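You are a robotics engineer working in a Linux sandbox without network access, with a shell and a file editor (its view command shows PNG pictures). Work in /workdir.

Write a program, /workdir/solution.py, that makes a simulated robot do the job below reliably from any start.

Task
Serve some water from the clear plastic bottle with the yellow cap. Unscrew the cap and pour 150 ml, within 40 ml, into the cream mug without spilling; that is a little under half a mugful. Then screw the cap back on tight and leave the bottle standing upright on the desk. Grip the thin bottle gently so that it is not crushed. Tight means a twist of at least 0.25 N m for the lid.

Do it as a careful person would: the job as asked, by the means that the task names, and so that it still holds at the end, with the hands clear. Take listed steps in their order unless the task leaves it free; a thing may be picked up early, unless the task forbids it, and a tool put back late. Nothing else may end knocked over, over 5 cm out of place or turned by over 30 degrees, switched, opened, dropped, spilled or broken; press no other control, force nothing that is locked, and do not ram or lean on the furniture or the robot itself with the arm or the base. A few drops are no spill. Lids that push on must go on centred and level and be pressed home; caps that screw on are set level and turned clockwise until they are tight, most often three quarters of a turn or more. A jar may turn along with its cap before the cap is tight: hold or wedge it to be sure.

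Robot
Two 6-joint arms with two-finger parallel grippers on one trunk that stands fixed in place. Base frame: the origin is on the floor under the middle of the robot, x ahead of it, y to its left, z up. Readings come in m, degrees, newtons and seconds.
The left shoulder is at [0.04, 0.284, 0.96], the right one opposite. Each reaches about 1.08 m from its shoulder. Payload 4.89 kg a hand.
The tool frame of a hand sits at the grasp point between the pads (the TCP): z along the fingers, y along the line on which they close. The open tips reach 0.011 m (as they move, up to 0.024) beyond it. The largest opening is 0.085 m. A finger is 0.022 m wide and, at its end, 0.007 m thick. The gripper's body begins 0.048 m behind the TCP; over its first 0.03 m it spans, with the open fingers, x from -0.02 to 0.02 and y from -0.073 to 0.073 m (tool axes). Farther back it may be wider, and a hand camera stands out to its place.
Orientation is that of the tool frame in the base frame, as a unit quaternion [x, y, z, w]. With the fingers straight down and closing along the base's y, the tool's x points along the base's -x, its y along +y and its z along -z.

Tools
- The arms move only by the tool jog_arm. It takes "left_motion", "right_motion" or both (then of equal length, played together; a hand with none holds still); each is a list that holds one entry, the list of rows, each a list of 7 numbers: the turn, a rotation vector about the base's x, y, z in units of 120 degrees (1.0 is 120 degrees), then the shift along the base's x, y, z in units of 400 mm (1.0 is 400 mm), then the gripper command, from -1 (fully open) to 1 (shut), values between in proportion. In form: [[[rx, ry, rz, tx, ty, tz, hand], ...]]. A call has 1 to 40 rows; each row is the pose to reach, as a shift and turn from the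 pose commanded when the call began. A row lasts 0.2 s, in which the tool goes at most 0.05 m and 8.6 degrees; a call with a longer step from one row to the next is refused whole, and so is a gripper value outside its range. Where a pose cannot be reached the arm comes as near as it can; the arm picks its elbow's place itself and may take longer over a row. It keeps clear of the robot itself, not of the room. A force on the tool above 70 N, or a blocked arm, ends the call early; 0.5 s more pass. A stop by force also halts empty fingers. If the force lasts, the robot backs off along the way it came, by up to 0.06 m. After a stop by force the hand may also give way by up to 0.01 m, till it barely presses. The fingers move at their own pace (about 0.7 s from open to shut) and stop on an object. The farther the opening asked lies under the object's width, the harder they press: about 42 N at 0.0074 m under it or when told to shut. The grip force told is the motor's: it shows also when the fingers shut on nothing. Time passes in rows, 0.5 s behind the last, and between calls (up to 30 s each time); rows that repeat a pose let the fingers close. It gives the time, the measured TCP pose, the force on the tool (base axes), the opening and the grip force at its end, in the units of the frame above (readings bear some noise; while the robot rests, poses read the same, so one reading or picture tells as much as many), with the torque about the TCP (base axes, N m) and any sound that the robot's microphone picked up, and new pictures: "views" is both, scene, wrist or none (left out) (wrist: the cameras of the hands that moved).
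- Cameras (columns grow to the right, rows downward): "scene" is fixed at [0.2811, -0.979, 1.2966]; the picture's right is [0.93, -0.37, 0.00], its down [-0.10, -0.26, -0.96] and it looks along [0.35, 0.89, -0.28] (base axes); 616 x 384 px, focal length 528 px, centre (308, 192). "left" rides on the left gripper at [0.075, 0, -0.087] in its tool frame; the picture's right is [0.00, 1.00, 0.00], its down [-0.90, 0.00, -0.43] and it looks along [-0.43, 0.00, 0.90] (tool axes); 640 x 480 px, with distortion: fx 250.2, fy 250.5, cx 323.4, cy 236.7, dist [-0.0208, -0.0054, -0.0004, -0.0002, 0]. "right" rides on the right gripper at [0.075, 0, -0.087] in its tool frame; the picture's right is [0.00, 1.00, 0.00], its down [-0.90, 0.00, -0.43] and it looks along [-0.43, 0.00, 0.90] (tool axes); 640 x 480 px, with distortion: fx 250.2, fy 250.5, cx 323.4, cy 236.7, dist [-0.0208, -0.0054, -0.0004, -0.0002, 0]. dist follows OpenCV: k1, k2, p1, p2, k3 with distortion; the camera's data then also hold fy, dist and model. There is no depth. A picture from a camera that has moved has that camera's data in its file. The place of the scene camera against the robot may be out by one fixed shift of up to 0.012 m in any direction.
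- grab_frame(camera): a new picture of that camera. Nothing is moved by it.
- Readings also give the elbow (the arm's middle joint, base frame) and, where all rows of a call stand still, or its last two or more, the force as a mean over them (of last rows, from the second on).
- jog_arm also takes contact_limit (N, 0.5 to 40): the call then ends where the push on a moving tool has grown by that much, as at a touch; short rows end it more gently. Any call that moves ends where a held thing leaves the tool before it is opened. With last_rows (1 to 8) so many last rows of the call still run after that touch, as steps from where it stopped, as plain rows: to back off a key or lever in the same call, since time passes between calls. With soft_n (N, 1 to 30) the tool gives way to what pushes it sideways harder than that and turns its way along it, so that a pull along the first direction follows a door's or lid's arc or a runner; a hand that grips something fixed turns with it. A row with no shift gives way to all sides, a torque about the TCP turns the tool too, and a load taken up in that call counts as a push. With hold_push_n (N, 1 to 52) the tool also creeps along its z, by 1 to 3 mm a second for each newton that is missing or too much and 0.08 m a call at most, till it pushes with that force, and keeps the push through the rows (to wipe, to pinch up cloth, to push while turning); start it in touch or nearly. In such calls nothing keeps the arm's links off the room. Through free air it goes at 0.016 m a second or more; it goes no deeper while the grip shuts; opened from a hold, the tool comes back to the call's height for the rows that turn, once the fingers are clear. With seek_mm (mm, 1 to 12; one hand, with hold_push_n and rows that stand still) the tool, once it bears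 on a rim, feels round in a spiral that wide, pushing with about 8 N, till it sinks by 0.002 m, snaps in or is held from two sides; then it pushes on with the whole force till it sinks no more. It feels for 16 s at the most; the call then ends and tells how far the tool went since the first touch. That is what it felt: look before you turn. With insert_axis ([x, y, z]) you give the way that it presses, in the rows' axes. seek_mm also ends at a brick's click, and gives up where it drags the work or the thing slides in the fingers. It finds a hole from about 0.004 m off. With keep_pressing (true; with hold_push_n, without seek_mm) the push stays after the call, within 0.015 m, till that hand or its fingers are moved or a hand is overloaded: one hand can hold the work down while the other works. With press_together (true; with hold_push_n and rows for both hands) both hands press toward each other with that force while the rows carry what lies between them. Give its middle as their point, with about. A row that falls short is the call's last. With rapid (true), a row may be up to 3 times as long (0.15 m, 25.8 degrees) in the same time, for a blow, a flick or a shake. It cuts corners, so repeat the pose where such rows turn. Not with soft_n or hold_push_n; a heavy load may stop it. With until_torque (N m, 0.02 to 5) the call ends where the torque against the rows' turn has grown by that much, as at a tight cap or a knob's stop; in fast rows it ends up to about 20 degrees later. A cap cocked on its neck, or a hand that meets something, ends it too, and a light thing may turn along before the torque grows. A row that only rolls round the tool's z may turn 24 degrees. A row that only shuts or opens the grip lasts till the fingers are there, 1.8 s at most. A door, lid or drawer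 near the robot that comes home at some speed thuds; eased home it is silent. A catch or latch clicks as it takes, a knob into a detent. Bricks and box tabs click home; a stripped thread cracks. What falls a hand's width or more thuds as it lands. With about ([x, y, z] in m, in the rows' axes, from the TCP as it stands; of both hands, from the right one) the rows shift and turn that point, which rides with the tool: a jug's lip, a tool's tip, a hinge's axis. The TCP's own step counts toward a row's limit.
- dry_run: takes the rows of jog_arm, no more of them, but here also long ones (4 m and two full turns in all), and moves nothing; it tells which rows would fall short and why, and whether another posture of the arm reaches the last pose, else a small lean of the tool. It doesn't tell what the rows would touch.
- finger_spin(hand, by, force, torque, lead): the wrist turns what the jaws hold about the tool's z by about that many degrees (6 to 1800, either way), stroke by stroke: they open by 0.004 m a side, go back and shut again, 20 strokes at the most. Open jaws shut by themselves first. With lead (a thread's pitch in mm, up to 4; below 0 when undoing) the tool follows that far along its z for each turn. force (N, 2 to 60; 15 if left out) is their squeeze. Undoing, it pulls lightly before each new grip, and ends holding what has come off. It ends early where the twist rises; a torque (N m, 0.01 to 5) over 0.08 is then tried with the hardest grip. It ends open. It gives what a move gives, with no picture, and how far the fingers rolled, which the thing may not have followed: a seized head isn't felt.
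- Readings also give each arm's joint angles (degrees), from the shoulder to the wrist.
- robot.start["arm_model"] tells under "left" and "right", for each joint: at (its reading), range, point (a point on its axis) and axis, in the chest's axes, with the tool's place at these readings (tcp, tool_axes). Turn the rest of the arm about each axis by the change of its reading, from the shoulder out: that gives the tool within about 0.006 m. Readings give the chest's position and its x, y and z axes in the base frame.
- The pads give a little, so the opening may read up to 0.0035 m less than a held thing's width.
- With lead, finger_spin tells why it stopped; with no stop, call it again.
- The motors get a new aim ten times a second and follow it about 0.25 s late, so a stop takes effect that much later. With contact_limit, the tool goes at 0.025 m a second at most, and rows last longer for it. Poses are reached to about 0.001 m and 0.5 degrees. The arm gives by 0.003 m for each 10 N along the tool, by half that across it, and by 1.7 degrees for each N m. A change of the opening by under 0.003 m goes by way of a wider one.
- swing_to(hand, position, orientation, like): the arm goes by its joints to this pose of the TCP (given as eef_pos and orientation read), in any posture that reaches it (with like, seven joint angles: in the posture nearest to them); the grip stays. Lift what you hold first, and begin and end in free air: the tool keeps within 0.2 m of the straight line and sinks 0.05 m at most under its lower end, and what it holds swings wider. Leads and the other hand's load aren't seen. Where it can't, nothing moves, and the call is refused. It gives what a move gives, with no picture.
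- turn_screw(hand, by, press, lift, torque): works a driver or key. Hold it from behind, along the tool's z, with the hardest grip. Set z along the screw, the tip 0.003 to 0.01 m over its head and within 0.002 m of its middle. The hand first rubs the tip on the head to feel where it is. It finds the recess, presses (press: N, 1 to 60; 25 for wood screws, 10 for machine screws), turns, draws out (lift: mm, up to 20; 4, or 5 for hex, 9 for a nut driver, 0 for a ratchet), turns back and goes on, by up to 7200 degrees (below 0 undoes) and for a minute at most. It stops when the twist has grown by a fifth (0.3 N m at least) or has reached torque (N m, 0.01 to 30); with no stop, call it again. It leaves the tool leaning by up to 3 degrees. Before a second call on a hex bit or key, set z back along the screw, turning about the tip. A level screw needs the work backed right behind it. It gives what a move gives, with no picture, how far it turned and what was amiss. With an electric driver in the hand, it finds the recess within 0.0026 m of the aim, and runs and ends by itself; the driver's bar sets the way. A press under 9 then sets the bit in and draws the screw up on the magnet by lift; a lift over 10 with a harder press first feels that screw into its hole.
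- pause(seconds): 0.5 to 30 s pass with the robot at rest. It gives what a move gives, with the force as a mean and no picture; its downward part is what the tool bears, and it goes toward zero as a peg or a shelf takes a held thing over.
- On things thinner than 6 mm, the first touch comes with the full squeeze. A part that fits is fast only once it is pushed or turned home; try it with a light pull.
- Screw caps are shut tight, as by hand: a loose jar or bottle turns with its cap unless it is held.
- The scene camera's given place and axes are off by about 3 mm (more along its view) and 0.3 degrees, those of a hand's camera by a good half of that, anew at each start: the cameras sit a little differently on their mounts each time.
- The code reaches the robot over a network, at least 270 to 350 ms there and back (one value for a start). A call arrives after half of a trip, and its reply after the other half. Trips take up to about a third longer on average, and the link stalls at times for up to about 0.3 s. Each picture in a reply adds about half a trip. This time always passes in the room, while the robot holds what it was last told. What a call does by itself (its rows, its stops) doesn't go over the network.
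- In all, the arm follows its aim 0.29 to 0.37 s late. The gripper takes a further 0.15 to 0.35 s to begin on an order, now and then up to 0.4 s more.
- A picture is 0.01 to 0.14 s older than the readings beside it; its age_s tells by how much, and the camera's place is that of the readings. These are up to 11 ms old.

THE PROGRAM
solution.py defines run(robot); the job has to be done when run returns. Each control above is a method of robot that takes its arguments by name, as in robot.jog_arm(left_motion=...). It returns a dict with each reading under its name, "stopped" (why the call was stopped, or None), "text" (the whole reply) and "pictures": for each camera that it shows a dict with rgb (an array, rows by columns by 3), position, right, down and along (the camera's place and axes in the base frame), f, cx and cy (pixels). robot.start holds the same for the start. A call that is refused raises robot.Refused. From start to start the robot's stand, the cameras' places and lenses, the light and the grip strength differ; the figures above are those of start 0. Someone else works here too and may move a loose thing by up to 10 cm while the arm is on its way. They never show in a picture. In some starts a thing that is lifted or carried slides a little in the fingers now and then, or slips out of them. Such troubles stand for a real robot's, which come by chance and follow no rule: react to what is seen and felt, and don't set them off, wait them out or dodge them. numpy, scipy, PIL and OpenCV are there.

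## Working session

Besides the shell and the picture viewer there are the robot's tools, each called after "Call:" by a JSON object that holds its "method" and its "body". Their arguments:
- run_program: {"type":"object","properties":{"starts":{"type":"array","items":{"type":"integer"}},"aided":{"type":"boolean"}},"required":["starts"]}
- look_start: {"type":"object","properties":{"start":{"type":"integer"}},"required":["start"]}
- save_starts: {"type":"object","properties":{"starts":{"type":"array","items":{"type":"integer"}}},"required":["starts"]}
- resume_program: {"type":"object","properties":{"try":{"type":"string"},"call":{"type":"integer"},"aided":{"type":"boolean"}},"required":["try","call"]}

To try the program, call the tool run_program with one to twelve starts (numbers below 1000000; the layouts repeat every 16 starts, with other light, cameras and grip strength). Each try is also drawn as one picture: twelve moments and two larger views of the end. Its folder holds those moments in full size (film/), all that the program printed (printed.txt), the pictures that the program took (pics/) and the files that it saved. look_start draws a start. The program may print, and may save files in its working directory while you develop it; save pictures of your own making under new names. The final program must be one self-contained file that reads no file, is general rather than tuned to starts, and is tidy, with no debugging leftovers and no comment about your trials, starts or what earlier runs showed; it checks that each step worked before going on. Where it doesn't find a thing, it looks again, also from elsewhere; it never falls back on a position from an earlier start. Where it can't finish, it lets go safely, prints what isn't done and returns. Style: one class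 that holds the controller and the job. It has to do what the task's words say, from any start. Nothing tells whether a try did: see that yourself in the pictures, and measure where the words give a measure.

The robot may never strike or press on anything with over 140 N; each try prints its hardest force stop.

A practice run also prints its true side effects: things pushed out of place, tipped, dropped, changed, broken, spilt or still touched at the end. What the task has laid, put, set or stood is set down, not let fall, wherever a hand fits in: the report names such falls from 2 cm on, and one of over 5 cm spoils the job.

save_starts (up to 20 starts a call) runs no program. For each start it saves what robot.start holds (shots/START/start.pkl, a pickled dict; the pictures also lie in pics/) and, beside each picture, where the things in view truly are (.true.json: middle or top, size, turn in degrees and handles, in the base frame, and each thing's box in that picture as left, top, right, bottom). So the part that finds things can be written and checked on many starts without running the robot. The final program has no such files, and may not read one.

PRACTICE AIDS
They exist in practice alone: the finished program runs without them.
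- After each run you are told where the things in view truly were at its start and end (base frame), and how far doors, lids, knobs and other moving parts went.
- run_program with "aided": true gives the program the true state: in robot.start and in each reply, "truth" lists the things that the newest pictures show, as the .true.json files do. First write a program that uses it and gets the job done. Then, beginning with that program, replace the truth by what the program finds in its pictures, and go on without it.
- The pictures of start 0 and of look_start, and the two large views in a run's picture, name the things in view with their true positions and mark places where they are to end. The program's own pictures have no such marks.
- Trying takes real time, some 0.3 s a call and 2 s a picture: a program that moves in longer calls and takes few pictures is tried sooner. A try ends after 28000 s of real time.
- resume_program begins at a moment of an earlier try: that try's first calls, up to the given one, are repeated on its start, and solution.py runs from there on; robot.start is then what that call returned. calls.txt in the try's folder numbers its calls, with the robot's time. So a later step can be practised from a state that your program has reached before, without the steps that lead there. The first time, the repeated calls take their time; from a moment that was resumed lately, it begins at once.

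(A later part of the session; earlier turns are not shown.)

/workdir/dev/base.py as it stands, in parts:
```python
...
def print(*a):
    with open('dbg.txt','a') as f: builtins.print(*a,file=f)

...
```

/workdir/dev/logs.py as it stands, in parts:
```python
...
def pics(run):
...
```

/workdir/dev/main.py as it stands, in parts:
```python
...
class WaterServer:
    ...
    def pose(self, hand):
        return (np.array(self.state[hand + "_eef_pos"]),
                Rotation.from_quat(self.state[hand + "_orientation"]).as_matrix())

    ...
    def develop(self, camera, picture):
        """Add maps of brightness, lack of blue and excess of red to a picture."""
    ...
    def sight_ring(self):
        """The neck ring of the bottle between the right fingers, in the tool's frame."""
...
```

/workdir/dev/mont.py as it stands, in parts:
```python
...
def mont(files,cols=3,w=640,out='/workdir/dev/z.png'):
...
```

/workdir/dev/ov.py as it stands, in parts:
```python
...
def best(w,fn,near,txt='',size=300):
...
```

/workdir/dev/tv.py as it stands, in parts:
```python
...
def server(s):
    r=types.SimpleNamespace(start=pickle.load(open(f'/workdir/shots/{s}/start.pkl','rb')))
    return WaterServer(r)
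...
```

```bash
cd /workdir; cat > dev/brief.py <<'EOF'
import sys,glob,re,pickle,numpy as np
for d in sorted(sum([glob.glob(f'/workdir/runs/{a}*') for a in sys.argv[1:]],[])):
    L=open(d+'/dbg.txt').read().split('\n');print('==',d.split('/')[-1],open(d+'/printed.txt').read().replace('\n',' '))
    pour=[];ring=[];cap=[];ev=[];tw=[];last=None;lc=None;gr=[]
    for l in L:
        m=re.search(r'F\[(.*?)\]',l)
        if 'pour/load' in l or 'served/load' in l or 'weigh' in l and m: pour.append(f"{-float(m.group(1).split(',')[2]):.2f}")
        if ' served ' in l: pour.append('<'+l.split('served ')[1].split(' full')[0]+'>')
        m=re.search(r'@(\d+) sight_ring \[(.*?)\] true mid \[(.*?)\]',l)
        if m:
            v=np.array(eval(m.group(2)))
            if last is None or np.abs(v-last).max()>2.5: ring.append(f"@{m.group(1)}{v.round().astype(int).tolist()}")
            last=v
        m=re.search(r'@(\d+) sight_held_cap \[(.*?)\] bias \[(.*?)\] true \[(.*?)\].*tilt (\d+)',l)
        if m:
            v=np.array(eval(m.group(2)))-eval(m.group(3));t=np.array(eval(m.group(4).replace('nan','99')))
            if lc is None or np.abs(t-lc).max()>1.6 or np.abs(v-t)[[0,2]].max()>2.2: cap.append(f"@{m.group(1)} {v[0]:.0f},{v[2]:.0f}(true {t[0]:.0f},{t[2]:.0f} t{m.group(5)})")
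            lc=t
        if re.search(r' (sight_\w+) None',l) or 'REFUSED' in l or 'Error' in l: ev.append(l.strip()[:40])
        if 'STOP' in l and not ('stand_bottle' in l or 'cap_lifts' in l or 'tighten' in l): ev.append(l.split()[0]+l.split()[2].split('/')[-2]+':'+l.split('STOP')[1][:26].split(':')[-1])
        if '/tighten/' in l: tw.append(re.search(r' T(\S+)',l).group(1))
        if 'cap_gap' in l: tw.append('gap'+l.split()[2])
        if 'take_off_cap/shift' in l: tw.append('u'+re.search(r' T(\S+)',l).group(1))
        if 'squeeze/set_op' in l: gr.append(re.search(r' g(\S+)',l).group(1))
    print(' pour',*pour);print(' ring',*ring);print(' cap',*cap);print(' ev',*ev);print(' twist',*tw,'| grip',*gr)
EOF
python3 dev/brief.py 017; grep -e tilt_to -e 'sight_ring' -e served runs/017_start6/dbg.txt | sed -n 12,32p | cut -c1-170
```

```text
== 017_start1 Poured 162 ml. Done. 
 pour 4.86 4.06 3.64 3.66 <122 ml at tilt 80.5> 3.52 3.42 <147 ml at tilt 82.2> 3.27
 ring @17[88, 1, -2] @20[87, -2, 2] @22[63, 0, 0] @30[62, 2, -4] @34[89, -2, 2] @51[88, -1, 2] @119[87, 1, -5] @124[89, -2, 3]
 cap @62 -2,13(true -2,15 t0) @67 0,6(true -1,9 t1) @71 -1,6(true -1,8 t1) @127 -1,6(true -1,8 t1) @129 1,6(true -1,8 t1)
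 ev #133seat_cap: touch 
 twist gap3.6 u-0.07 u-0.02 u0.01 -0.18 0.26 0.27 0.35 0.39 0.42 0.49 gap3.4 | grip 15.3 15.1 14.2 13.4 13.7 13.1 17.2
== 017_start2 Poured 153 ml. Done. 
 pour 4.80 3.87 3.65 3.57 <125 ml at tilt 80.9> 3.31 3.25 <158 ml at tilt 82.2> 3.30
 ring @17[90, -2, 2] @22[89, -1, 5] @109[86, 1, -4] @114[90, -1, 3]
 cap @51 2,12(true -0,12 t0) @117 0,8(true -0,6 t0)
 ev #65move: touch  #123seat_cap: touch 
 twist gap3.4 u-0.05 u-0.02 u0.03 -0.27 0.28 0.33 0.36 0.34 0.45 gap3.6 | grip 13.3 12.7 17.8 15.6 9.0 13.9
== 017_start4 Poured 152 ml. Done. 
 pour 4.73 3.62 3.44 3.44 <131 ml at tilt 81.4> 3.33 3.14 3.26 <150 ml at tilt 82.1> 3.24
 ring @18[88, -2, -2] @40[90, -2, 2] @64[66, -2, 1] @71[67, 0, -4] @76[87, -2, 2] @78[73, -1, 1] @86[72, -1, -3] @90[91, -2, 5] @139[90, -3, 2]
 cap @51 -1,15(true -0,15 t0) @60 -2,13(true -1,13 t2)
 ev #148seat_cap: touch  #149seat_cap: it sank and bears 
 twist gap3.2 u-0.01 u-0.02 u0.0 -0.16 0.23 0.26 0.36 0.43 0.46 gap3.2 | grip 12.5 14.9 15.1 11.8 14.7 13.7 12.5 15.0
== 017_start5 Poured 161 ml. Done. 
 pour 4.93 3.93 3.84 <111 ml at tilt 80.0> 3.59 3.38 3.51 <145 ml at tilt 82.5> 3.35
 ring @17[88, 1, 0] @24[88, 0, 4] @81[93, -2, 20] @85[91, 0, 7] @107[90, 0, -1] @111[89, 0, 4]
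 cap @52 1,15(true 0,15 t0) @57 1,13(true -0,15 t0) @61 1,13(true -0,15 t0) @114 1,13(true -0,16 t0) @116 1,12(true 0,16 t0) @118 0,12(true -0,15 t0)
 ev #120seat_cap: touch 
 twist gap3.4 u0.0 u0.05 u0.02 -0.17 0.24 0.33 0.39 0.34 0.31 0.43 0.24 0.26 0.42 0.46 gap3.6 | grip 18.7 12.6 18.6 12.5 17.5 14.2 16.7 14.4 18.3
== 017_start6 Poured 191 ml. Not done: screw the cap back on. 
 pour 5.01 4.01 4.01 <102 ml at tilt 79.4> 3.48 3.56 <148 ml at tilt 82.4> 3.14
 ring @17[87, 0, -6] @20[86, -1, -3] @38[88, -1, 2] @62[58, -1, -2] @70[88, -1, 4] @92[88, -1, 9] @96[88, 0, 6]
 cap @49 -1,19(true -0,18 t0) @58 -1,14(true -0,14 t0) @122 -1,11(true -0,10 t0) @124 -0,9(true -1,8 t0)
 ev
 twist gap3.6 u-0.03 u0.01 u0.02 -0.22 0.22 0.28 0.37 0.44 gap3.6 | grip 16.8 15.8 15.0 11.9 12.3 15.0
== 017_start7 Poured 138 ml. Done. 
 pour 4.99 4.17 3.91 3.76 3.86 <115 ml at tilt 79.6> 3.70 3.60 <142 ml at tilt 81.8> 3.64
 ring @17[88, 2, -1] @20[88, 3, 2] @38[91, 3, 4] @74[92, 3, 6] @78[94, 0, 20] @84[92, 2, 8] @105[90, 2, -1] @111[90, 3, 4]
 cap @49 -1,14(true -2,11 t0) @58 -2,9(true -2,8 t0)
 ev #120seat_cap: touch 
 twist gap3.4 u-0.01 u0.01 u-0.01 -0.19 0.24 0.3 0.34 0.37 0.45 gap3.4 | grip 17.6 16.4 13.3 13.0 16.8
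    @72 sight_ring [88.4, -0.9, 3.8] true mid [-9.0, -0.2, 10.9] wat:[719.0, 70.0, 886.0] yaw -4.0 tilt 0
    @74 sight_ring [88.5, -1.3, 3.1] true mid [-8.3, -0.4, 10.5] wat:[787.0, 100.0, 900.0] yaw 2.0 tilt 0
    @76 sight_ring [88.4, -0.9, 3.2] true mid [-8.6, 0.4, 10.5] wat:[839.0, 151.0, 914.0] yaw 9.0 tilt 0
    @78 sight_ring [88.5, -0.9, 3.6] true mid [-8.9, -0.2, 11.3] wat:[857.0, 205.0, 928.0] yaw 16.0 tilt 0
#80 t=144 pour/ready_to_pour/tilt_to R [849.6, 196.5, 931.3] F[0.7, 0.5, -4.3] T-0.01 w61.1 g15.7 j-28  
    @81 sight_ring [88.2, -0.9, 3.8] true mid [-9.2, -0.4, 10.7] wat:[859.0, 203.0, 923.0] yaw 19.0 tilt 28
#83 t=149 pour/ready_to_pour/tilt_to R [828.0, 210.7, 900.1] F[-0.5, -0.4, -4.4] T-0.01 w60.2 g12.8 j-55  
    @84 sight_ring [87.7, -0.7, 5.4] true mid [-10.2, -0.2, 11.0] wat:[841.0, 215.0, 894.0] yaw 26.0 tilt 54
#87 t=159 pour/tilt_to R [821.7, 215.8, 876.0] F[-0.9, -0.7, -4.1] T-0.02 w60.2 g12.6 j-80  
    @88 sight_ring [87.5, 0.0, 4.6] true mid [-9.8, -0.3, 11.4] wat:[836.0, 220.0, 874.0] yaw 46.0 tilt 79
#89 t=163 pour/served/load R [821.7, 215.9, 876.1] F[-0.08, 0.05, -4.01] T-0.01 w60.2 g12.5 j-80  
#90 t=166 pour/served/load R [821.7, 215.9, 876.1] F[0.16, 0.16, -4.01] T0.01 w60.2 g13.4 j-80  
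    @90 served 102 ml at tilt 79.4 full 5.01
#91 t=167 pour/tilt_to R [820.8, 216.5, 876.0] F[0.3, -0.2, -4.4] T0.0 w60.2 g12.8 j-83  
    @92 sight_ring [88.3, -0.8, 9.3] true mid [-9.8, 0.2, 10.9] wat:[835.0, 220.0, 875.0] yaw 49.0 tilt 83
#93 t=171 pour/served/load R [820.8, 216.4, 876.1] F[-0.19, 0.03, -3.48] T-0.04 w60.2 g12.5 j-83  
#94 t=174 pour/served/load R [820.9, 216.4, 876.1] F[-0.15, 0.11, -3.56] T-0.02 w60.2 g12.7 j-83  
    @94 served 148 ml at tilt 82.4 full 5.01
#95 t=176 pour/tilt_to R [828.6, 210.1, 901.6] F[0.5, -0.2, -3.2] T-0.04 w60.2 g12.4 j-54  
    @96 sight_ring [87.6, -0.3, 5.8] true mid [-9.9, -0.4, 10.5] wat:[841.0, 215.0, 896.0] yaw 28.0 tilt 55
#98 t=186 pour/right_bottle/tilt_to R [850.1, 196.0, 937.6] F[-0.1, 0.4, -2.8] T-0.02 w60.2 g12.1 j0  
```

```bash
cd /workdir; cat > dev/ov2.py <<'EOF'
from ov import *
def load(r,n):
    e=[e for e in pics(r) if e['i']==n-1][0]
    d=glob.glob(f"/workdir/runs/{e['run']}")[0];s=int(e['run'].split('start')[1])
    w=server(s if s<16 else 0);w.state.update(e['st']);w.desk=.75
    T={t['name']:np.array(t['centre']) for t in e['truth'] or []}
    v=w.develop(e['cam'],e['pic']);w.look=lambda c:v;w.foot=np.array([.8,0,.75])
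    return w,v,T
if __name__=='__main__':
    ims=[]
    for r,ns in [('017_start5',[17,24,81,85,107,111]),('017_start7',[78,84,105]),('017_start6',[17,20,38,62,88,92]),('017_start1',[22,30,119])]:
        for n in ns:
            w,v,T=load(r,n)
            ims.append(best(w,lambda:w.sight_ring(),T['water bottle']+w.pose('right')[1][:,0]*0.0938,f'{r[-1]}@{n}',320))
    mont(ims,6,320)
EOF
python3 dev/ov2.py
```

```text
(no output)
```

View /workdir/dev/z.png

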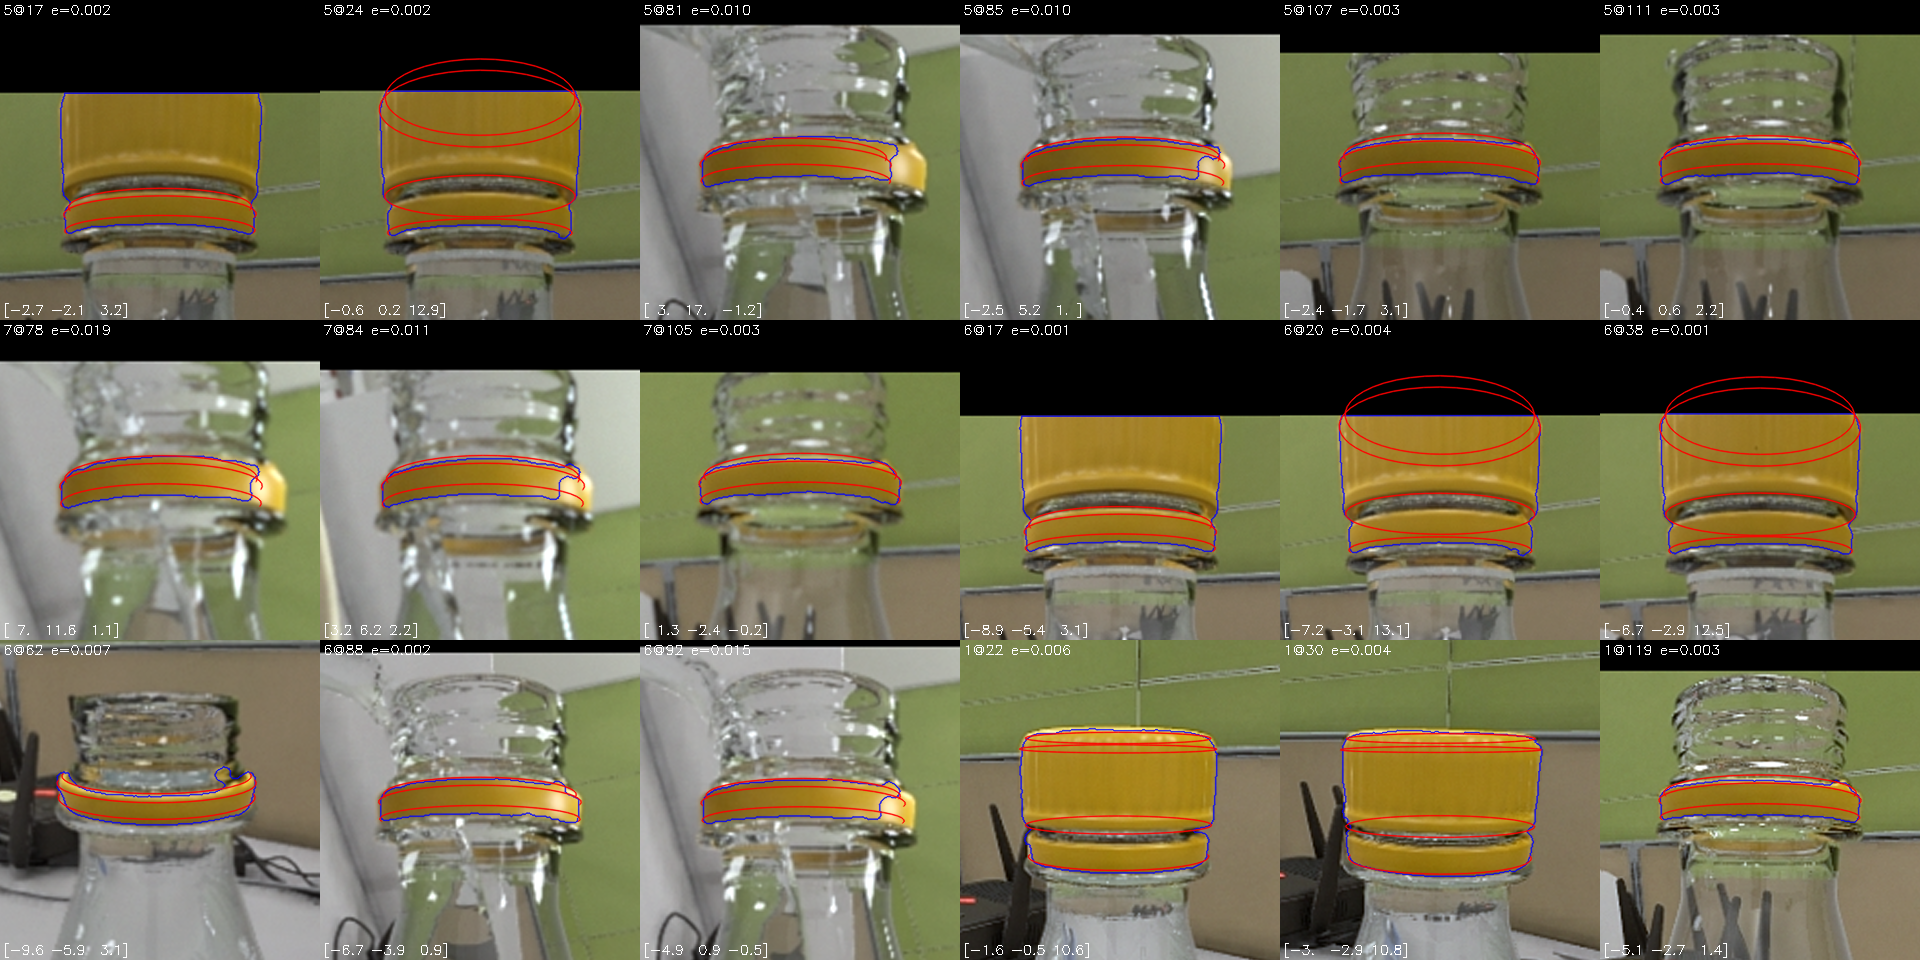

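```bash
cd /workdir; ls; ls runs | tail -20; wc -l dev/main.py; sed -n 1,330p dev/main.py
```

```text
__pycache__
dev
pics
runs
shots
solution.py
start0
004_start5
005_start1
006_start1
007_start1
008_start1
009_start2
010_start0
010_start3
011_start0
012_start0
013_start1
014_start1
015_start0
016_start0
017_start1
017_start2
017_start4
017_start5
017_start6
017_start7
900 dev/main.py
"""Serve 150 ml of water from the bottle with the yellow cap into the cream mug.

The right hand holds the bottle from the side and weighs what it pours. The left
hand works the cap from above, and its camera watches the desk.
"""
import cv2
import numpy as np
from scipy.optimize import least_squares
from scipy.spatial.transform import Rotation

X, Y, UP = np.eye(3)


class WaterServer:
    """The controller and the job. Lengths are in m, angles in degrees."""

    # The bottle, as heights over its foot.
    RING_HEIGHT, LIP_HEIGHT, CAP_HEIGHT = 0.2003, 0.213, 0.2105
    LIP_RADIUS = 0.0108
    GRIP_HEIGHT, HIGHEST_GRIP, CARRY_HEIGHT = 0.113, 0.125, 0.03
    THREAD_PITCH, THREAD_RISE = 0.0037, 0.003
    CAP_DEPTH = 0.013           # how far beyond the left TCP the cap is gripped

    # Round things as circles: radius, height over the thing's middle, and
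    # whether only the half toward the camera can be seen.
    CAP = ((0.0154, -0.0063, False), (0.0154, 0.0048, False), (0.0144, 0.0063, False))
    RING = ((0.0153, -0.0016, True), (0.0153, 0.0006, True), (0.0145, 0.0016, True))
    CAP_ON_RING = ((0.0153, -0.0113, True),) + CAP
    MUG = ((0.037, -0.0475, False), (0.039, 0.0475, False))
    MUG_HEIGHT, MUG_REACH = 0.095, 0.077

    # The weight (N) that the bottle keeps at a tilt, and the way of its lip.
    KEPT_WEIGHT = (2.0, 3.0, 3.45, 3.75, 4.05, 4.35, 4.6, 4.9, 5.3)
    KEPT_TILT = (88.0, 84.2, 82.2, 80.0, 78.0, 75.5, 72.0, 68.0, 60.0)
    LIP_TILTS = (0, 30, 45, 60, 66, 72, 82, 90)
    LIP_RISE = (0.285, 0.26, 0.225, 0.182, 0.163, 0.145, 0.125, 0.12)
    LIP_BACK = (0.125, 0.075, 0.05, 0.006, 0, 0, 0, 0)

    POUR_AZIMUTH, DRY_TILT = 55.0, 55.0

    SERVING_ML, SERVING_TOLERANCE_ML, NEWTON_PER_ML = 150, 40, 0.00981
    GENTLE_FORCE, FIRMEST_FORCE = 15.0, 22.0
    TIGHT_TORQUE, ENOUGH_TORQUE = 0.43, 0.33
    FULL_OPENING = 0.085
    WRIST_LIMIT = 168.0
    LEFT_SHOULDER, LEFT_REACH = np.array([0.04, 0.284, 0.0]), 0.71
    SIDE_POSTURE = (10, 30, 0, 110, 50, -70, 0)

    ANGLES = np.linspace(0, 2 * np.pi, 48, endpoint=False)
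    DIRECTIONS = np.c_[np.cos(ANGLES), np.sin(ANGLES)]

    def __init__(self, robot):
        self.robot = robot
        self.state = dict(robot.start)
        self.white = {name: self.white_point(picture["rgb"])
                      for name, picture in robot.start["pictures"].items()}
        self.opening = {"left": self.FULL_OPENING, "right": self.FULL_OPENING}
        self.desk = None            # height of the desk
        self.foot = None            # where the bottle stands, or last stood
        self.mug = None             # the middle of the mug's foot
        self.azimuth = None         # the way that the right fingers point
        self.ring = None            # the neck ring, in the right tool's frame
        self.pivot = None           # the bottle's axis between the right pads
        self.cap = None             # the held cap, in the left tool's frame
        self.cap_bias = np.zeros(3)  # the left camera's error in seeing it
        self.ring_to_cap = None     # from the ring as seen to the tight cap's middle
        self.hold_width = 0.0585
        self.hold_force = self.GENTLE_FORCE
        self.holding_bottle = False
        self.bottle_lifted = False
        self.tilt = 0.0
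        self.desk_view = None
        self.full_weight = None
        self.left_to_do = ["unscrew the cap", "pour the water", "screw the cap back on"]

    # ------------------------------------------------------------ geometry

    @staticmethod
    def unit(vector):
        return vector / np.linalg.norm(vector)

    @staticmethod
    def flat(vector):
        return np.array([vector[0], vector[1], 0.0])

    @staticmethod
    def turn(axis, angle):
        return Rotation.from_rotvec(axis * angle, degrees=True).as_matrix()

    @staticmethod
    def turn_between(start, end):
        """The least rotation that takes one direction to another."""
        return Rotation.align_vectors([end], [start])[0].as_matrix()

    @classmethod
    def sideways(cls, azimuth, tilt=0.0):
        """Level fingers, camera on top, rolled to their left by the tilt."""
        return cls.turn(UP, azimuth) @ np.c_[UP, -Y, X] @ cls.turn(UP, -tilt)

    @classmethod
    def downward(cls, yaw=0.0, lean=0.0):
        """Fingers down, leaning away from the camera's side by the lean."""
        return cls.turn(UP, yaw) @ cls.turn(Y, -lean) @ np.diag([-1.0, 1.0, -1.0])

    # -------------------------------------------------------------- motion

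    def call(self, control, **arguments):
        reply = getattr(self.robot, control)(**arguments)
        self.state.update(reply)
        return reply

    def pose(self, hand):
        return (np.array(self.state[hand + "_eef_pos"]),
                Rotation.from_quat(self.state[hand + "_orientation"]).as_matrix())

    def in_tool(self, hand, point):
        position, rotation = self.pose(hand)
        return rotation.T @ (point - position)

    def in_room(self, hand, point):
        position, rotation = self.pose(hand)
        return position + rotation @ point

    def jog(self, hand, steps, **options):
        """Play (turn, shift) rows; return why the call was stopped, if it was."""
        grip = 1 - 2 * self.opening[hand] / self.FULL_OPENING
        rows = [np.r_[turn / 120, shift / 0.4, grip].tolist() for turn, shift in steps]
        return self.call("jog_arm", **{hand + "_motion": [rows]}, **options)["stopped"]

    def shift(self, hand, by=0 * UP, turn=0 * UP, step=0.03, angle=7.0, rest=0, **options):
        count = np.ceil(max(np.linalg.norm(by) / step, np.linalg.norm(turn) / angle, 1))
        count = int(min(count, 40 - rest))
        parts = [min(row / count, 1) for row in range(1, count + rest + 1)]
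        return self.jog(hand, [(turn * part, by * part) for part in parts], **options)

    def way_to(self, hand, position, rotation):
        now, facing = self.pose(hand)
        return Rotation.from_matrix(rotation @ facing.T).as_rotvec(degrees=True), position - now

    def move(self, hand, position, rotation=None, **options):
        """Go straight to a pose, and check that an unstopped move got there."""
        rotation = self.pose(hand)[1] if rotation is None else rotation
        for _ in range(2):
            turn, by = self.way_to(hand, position, rotation)
            stopped = self.shift(hand, by, turn, **options)
            turn, by = self.way_to(hand, position, rotation)
            if stopped or (np.linalg.norm(by) < 0.004 and np.linalg.norm(turn) < 2.5):
                return stopped
        raise RuntimeError(f"the {hand} hand can't reach {position.round(3)}")

    def set_opening(self, hand, width):
        self.opening[hand] = width
        self.shift(hand, rest=2)

    def wrist(self):
        return self.state["left_joint angles"][-1]

    def roll_left(self, wrist_angle):
        self.shift("left", turn=UP * (wrist_angle - self.wrist()), angle=16)

    def load(self, hand, seconds=1.0):
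        """The weight that a hand bears (N)."""
        return -self.call("pause", seconds=seconds)[hand + "_mean force"][2]

    # -------------------------------------------------------------- vision

    @staticmethod
    def white_point(rgb):
        """The colour of the bright, plain surfaces: the camera's colour cast."""
        pixels = rgb[::4, ::4].reshape(-1, 3).astype(np.float32)
        brightness = pixels.min(axis=1)
        low, high = np.percentile(brightness, (72, 92))
        return np.median(pixels[(brightness >= low) & (brightness <= high)], axis=0)

    def develop(self, camera, picture):
        """Add maps of brightness, lack of blue and excess of red to a picture."""
        rgb = picture["rgb"].astype(np.float32) / self.white[camera]
        red, green, blue = cv2.split(cv2.GaussianBlur(rgb, (0, 0), 0.7))
        level = (red + green) / 2 + 1e-3
        return dict(picture, camera=camera, rgb=rgb, level=level, warmth=1 - blue / level,
                    redness=(red - green) / level, position=np.array(picture["position"]),
                    axes=np.array([picture[key] for key in ("right", "down", "along")]))

    def look(self, camera):
        return self.develop(camera, self.call("grab_frame", camera=camera)["pictures"][camera])

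    @staticmethod
    def project(view, points):
        local = (points - view["position"]) @ view["axes"].T
        x, y = local[:, :2].T / np.maximum(local[:, 2], 1e-3)
        k1, k2, p1, p2, k3 = view.get("dist", (0,) * 5)
        square = np.minimum(x * x + y * y, 4.0)
        gain = 1 + square * (k1 + square * (k2 + square * k3))
        u = x * gain + 2 * p1 * x * y + p2 * (square + 2 * x * x)
        v = y * gain + 2 * p2 * x * y + p1 * (square + 2 * y * y)
        return np.c_[view["cx"] + view["f"] * u, view["cy"] + view.get("fy", view["f"]) * v]

    @staticmethod
    def yellow(view):
        """Scores that pass 1 on the cap's plastic: as it is, and paled by glare."""
        level, warmth, redness = view["level"], view["warmth"], view["redness"]
        hue = np.minimum(redness / 0.115, (0.6 - redness) / 0.2)
        return [np.minimum(hue, np.minimum(warmth / least, level * warmth / 0.17))
                for least in (0.42, 0.22)]

    @staticmethod
    def cream(view):
        """Scores that pass 1 on the mug's glaze."""
        warmth, redness = (cv2.GaussianBlur(view[key], (0, 0), 1) for key in ("warmth", "redness"))
        hue = np.minimum((redness + 0.03) / 0.03, (0.16 - redness) / 0.05)
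        pale = np.minimum(hue, np.minimum((0.5 - warmth) / 0.1, view["level"] / 0.3))
        return [np.minimum(pale, warmth / least) for least in (0.08, 0.105)]

    @staticmethod
    def outlines(score, thinnest):
        """Outlines of the blobs in a score map, without parts thinner than so many pixels."""
        zoom = 2
        mask = (cv2.resize(score, None, fx=zoom, fy=zoom) > 1).astype(np.uint8)
        blobs = cv2.findContours(mask, cv2.RETR_EXTERNAL, cv2.CHAIN_APPROX_NONE)[0]
        cv2.drawContours(mask, [blob for blob in blobs if len(blob) < 2500], -1, 1, cv2.FILLED)
        radius = max(1.0, thinnest * zoom / 2)
        core = (cv2.distanceTransform(mask, cv2.DIST_L2, 5) > radius).astype(np.uint8)
        mask &= cv2.distanceTransform(1 - core, cv2.DIST_L2, 5) <= radius + 1
        blobs = cv2.findContours(mask, cv2.RETR_EXTERNAL, cv2.CHAIN_APPROX_NONE)[0]
        return [(blob[:, 0] + 0.5) / zoom - 0.5 for blob in blobs if len(blob) > 25 * zoom]

    def edge_offsets(self, view, tips):
        """How far outside each of an outline's tips the colour is half changed (pixels)."""
        offsets = np.linspace(-2.0, 2.5, 19)
        spots = (tips[:, None] + self.DIRECTIONS[:, None] * offsets[:, None]).astype(np.float32)
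        colours = cv2.remap(view["rgb"], spots[..., 0], spots[..., 1], cv2.INTER_LINEAR)
        colours -= 0.8 * colours.mean(axis=2, keepdims=True)
        colours -= colours[:, -2:].mean(axis=1, keepdims=True)
        inside = colours[:, :2].mean(axis=1, keepdims=True)
        share = (colours * inside).sum(axis=2) / ((inside * inside).sum(axis=2) + 1e-6)
        return offsets[0] + np.clip(share, 0, 1).mean(axis=1) * np.ptp(offsets)

    def silhouette(self, view, shape, middle, axis):
        """How far a round thing reaches in the picture, in each direction."""
        toward = view["position"] - middle
        toward = self.unit(toward - axis * (toward @ axis))
        spokes = self.DIRECTIONS @ np.array([toward, np.cross(axis, toward)])
        front = spokes[self.DIRECTIONS[:, 0] > -0.01]
        points = np.vstack([middle + axis * height + radius * (front if half else spokes)
                            for radius, height, half in shape])
        return (self.project(view, points) @ self.DIRECTIONS.T).max(axis=0)

    def fit(self, view, outline, shape, axis, usable=True, height=None):
        """Place a round thing so that it fills an outline; give its middle and the misfit."""
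        reach = outline @ self.DIRECTIONS.T
        tips = outline[reach.argmax(axis=0)]
        corner = np.array(view["level"].shape[::-1]) - 2
        usable = usable & np.all((tips > 1) & (tips < corner), axis=1)
        if usable.sum() < 18:
            return None, np.inf
        reach = reach.max(axis=0) + self.edge_offsets(view, tips)
        size = np.ptp(outline, axis=0).max()
        ray = np.r_[(outline.mean(axis=0) - (view["cx"], view["cy"])) / view["f"], 1] @ view["axes"]
        depth = view["f"] * 2.3 * shape[0][0] / size
        guess = view["position"] + ray * depth

        def misses(middle):
            miss = (self.silhouette(view, shape, middle, axis) - reach)[usable]
            return miss if height is None else np.r_[miss, [(middle[2] - height) * 300] * 40]

        if height is not None and ray[2] < -0.05:
            guess = view["position"] + ray * (height - view["position"][2]) / ray[2]
        result = least_squares(misses, guess, loss="cauchy", f_scale=0.5 + 0.005 * size,
                               x_scale=0.01, xtol=1e-5, ftol=1e-4, max_nfev=30)
        return result.x, np.percentile(np.abs(result.fun[:usable.sum()]), 62) / (size + 25)

    def find(self, view, scores, shapes, accept, axis=UP, thinnest=1.5, worst=0.02, **options):
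        """The middle of the best fitting acceptable blob, or None. Shapes come
        with the height of their middle over the point that is wanted."""
        best = None
        for score in scores:
            for outline in self.outlines(score, thinnest):
                for shape, offset in shapes:
                    middle, misfit = self.fit(view, outline, shape, axis, **options)
                    if misfit < worst and accept(middle - axis * offset):
                        best, worst = middle - axis * offset, misfit
        return best

    def fuse(self, sightings):
        """Join (view, point) pairs; a view tells the bearing better than the range."""
        total, weighted = np.zeros((3, 3)), np.zeros(3)
        for view, point in sightings:
            distance = np.linalg.norm(point - view["position"])
            along = np.outer(*[(point - view["position"]) / distance] * 2)
            across = 0.009 if view["camera"] == "scene" else 0.001 + 0.003 * distance
            depth = across + distance ** 2 / (view["f"] * 0.032)
            weight = (np.eye(3) - along) / across ** 2 + along / depth ** 2
            total, weighted = total + weight, weighted + weight @ point
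        return np.linalg.solve(total, weighted)

    def sight_cap(self, view, near=None, within=0.17):
        """The cap on the standing bottle, as a list of one sighting or of none."""
        def accept(point):
            if near is None:
                return 0.4 < point[0] < 1.15 and abs(point[1]) < 0.6 and 0.8 < point[2] < 1.15
            ray = self.unit(near - view["position"])
            slack = 0.15 * np.linalg.norm(near - view["position"])
            off = point - near
            off -= ray * np.clip(off @ ray, -slack, slack)
            return np.linalg.norm(off) < within and abs(off[2]) < 0.03

        point = self.find(view, self.yellow(view), ((self.CAP_ON_RING, 0), (self.CAP, 0)), accept)
        return [] if point is None else [(view, point)]

    def sight_mug(self, view):
        """The middle of the mug's foot, or None."""
        def accept(point):
            near = self.foot if self.mug is None else self.mug
            return abs(point[2] - self.desk) < 0.006 and np.linalg.norm(point - near) < 0.45

        middle = self.desk + self.MUG_HEIGHT / 2
        thinnest = 0.022 * view["f"] / max(view["position"][2] - middle, 0.2)
        foot = self.find(view, self.cream(view), ((self.MUG, self.MUG_HEIGHT / 2),), accept,
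                         thinnest=thinnest, worst=0.025, height=middle)
        return None if foot is None else self.flat(foot) + UP * self.desk

    def sight_ring(self):
        """The neck ring of the bottle between the right fingers, in the tool's frame."""
        view, rotation = self.look("right"), self.pose("right")[1]
        shapes = ((self.RING, 0), (self.CAP_ON_RING, self.CAP_HEIGHT - self.RING_HEIGHT))
        axis, ring = X, None

        def accept(point):
            return np.linalg.norm(self.in_tool("right", point) - 0.07 * X) < 0.075
```

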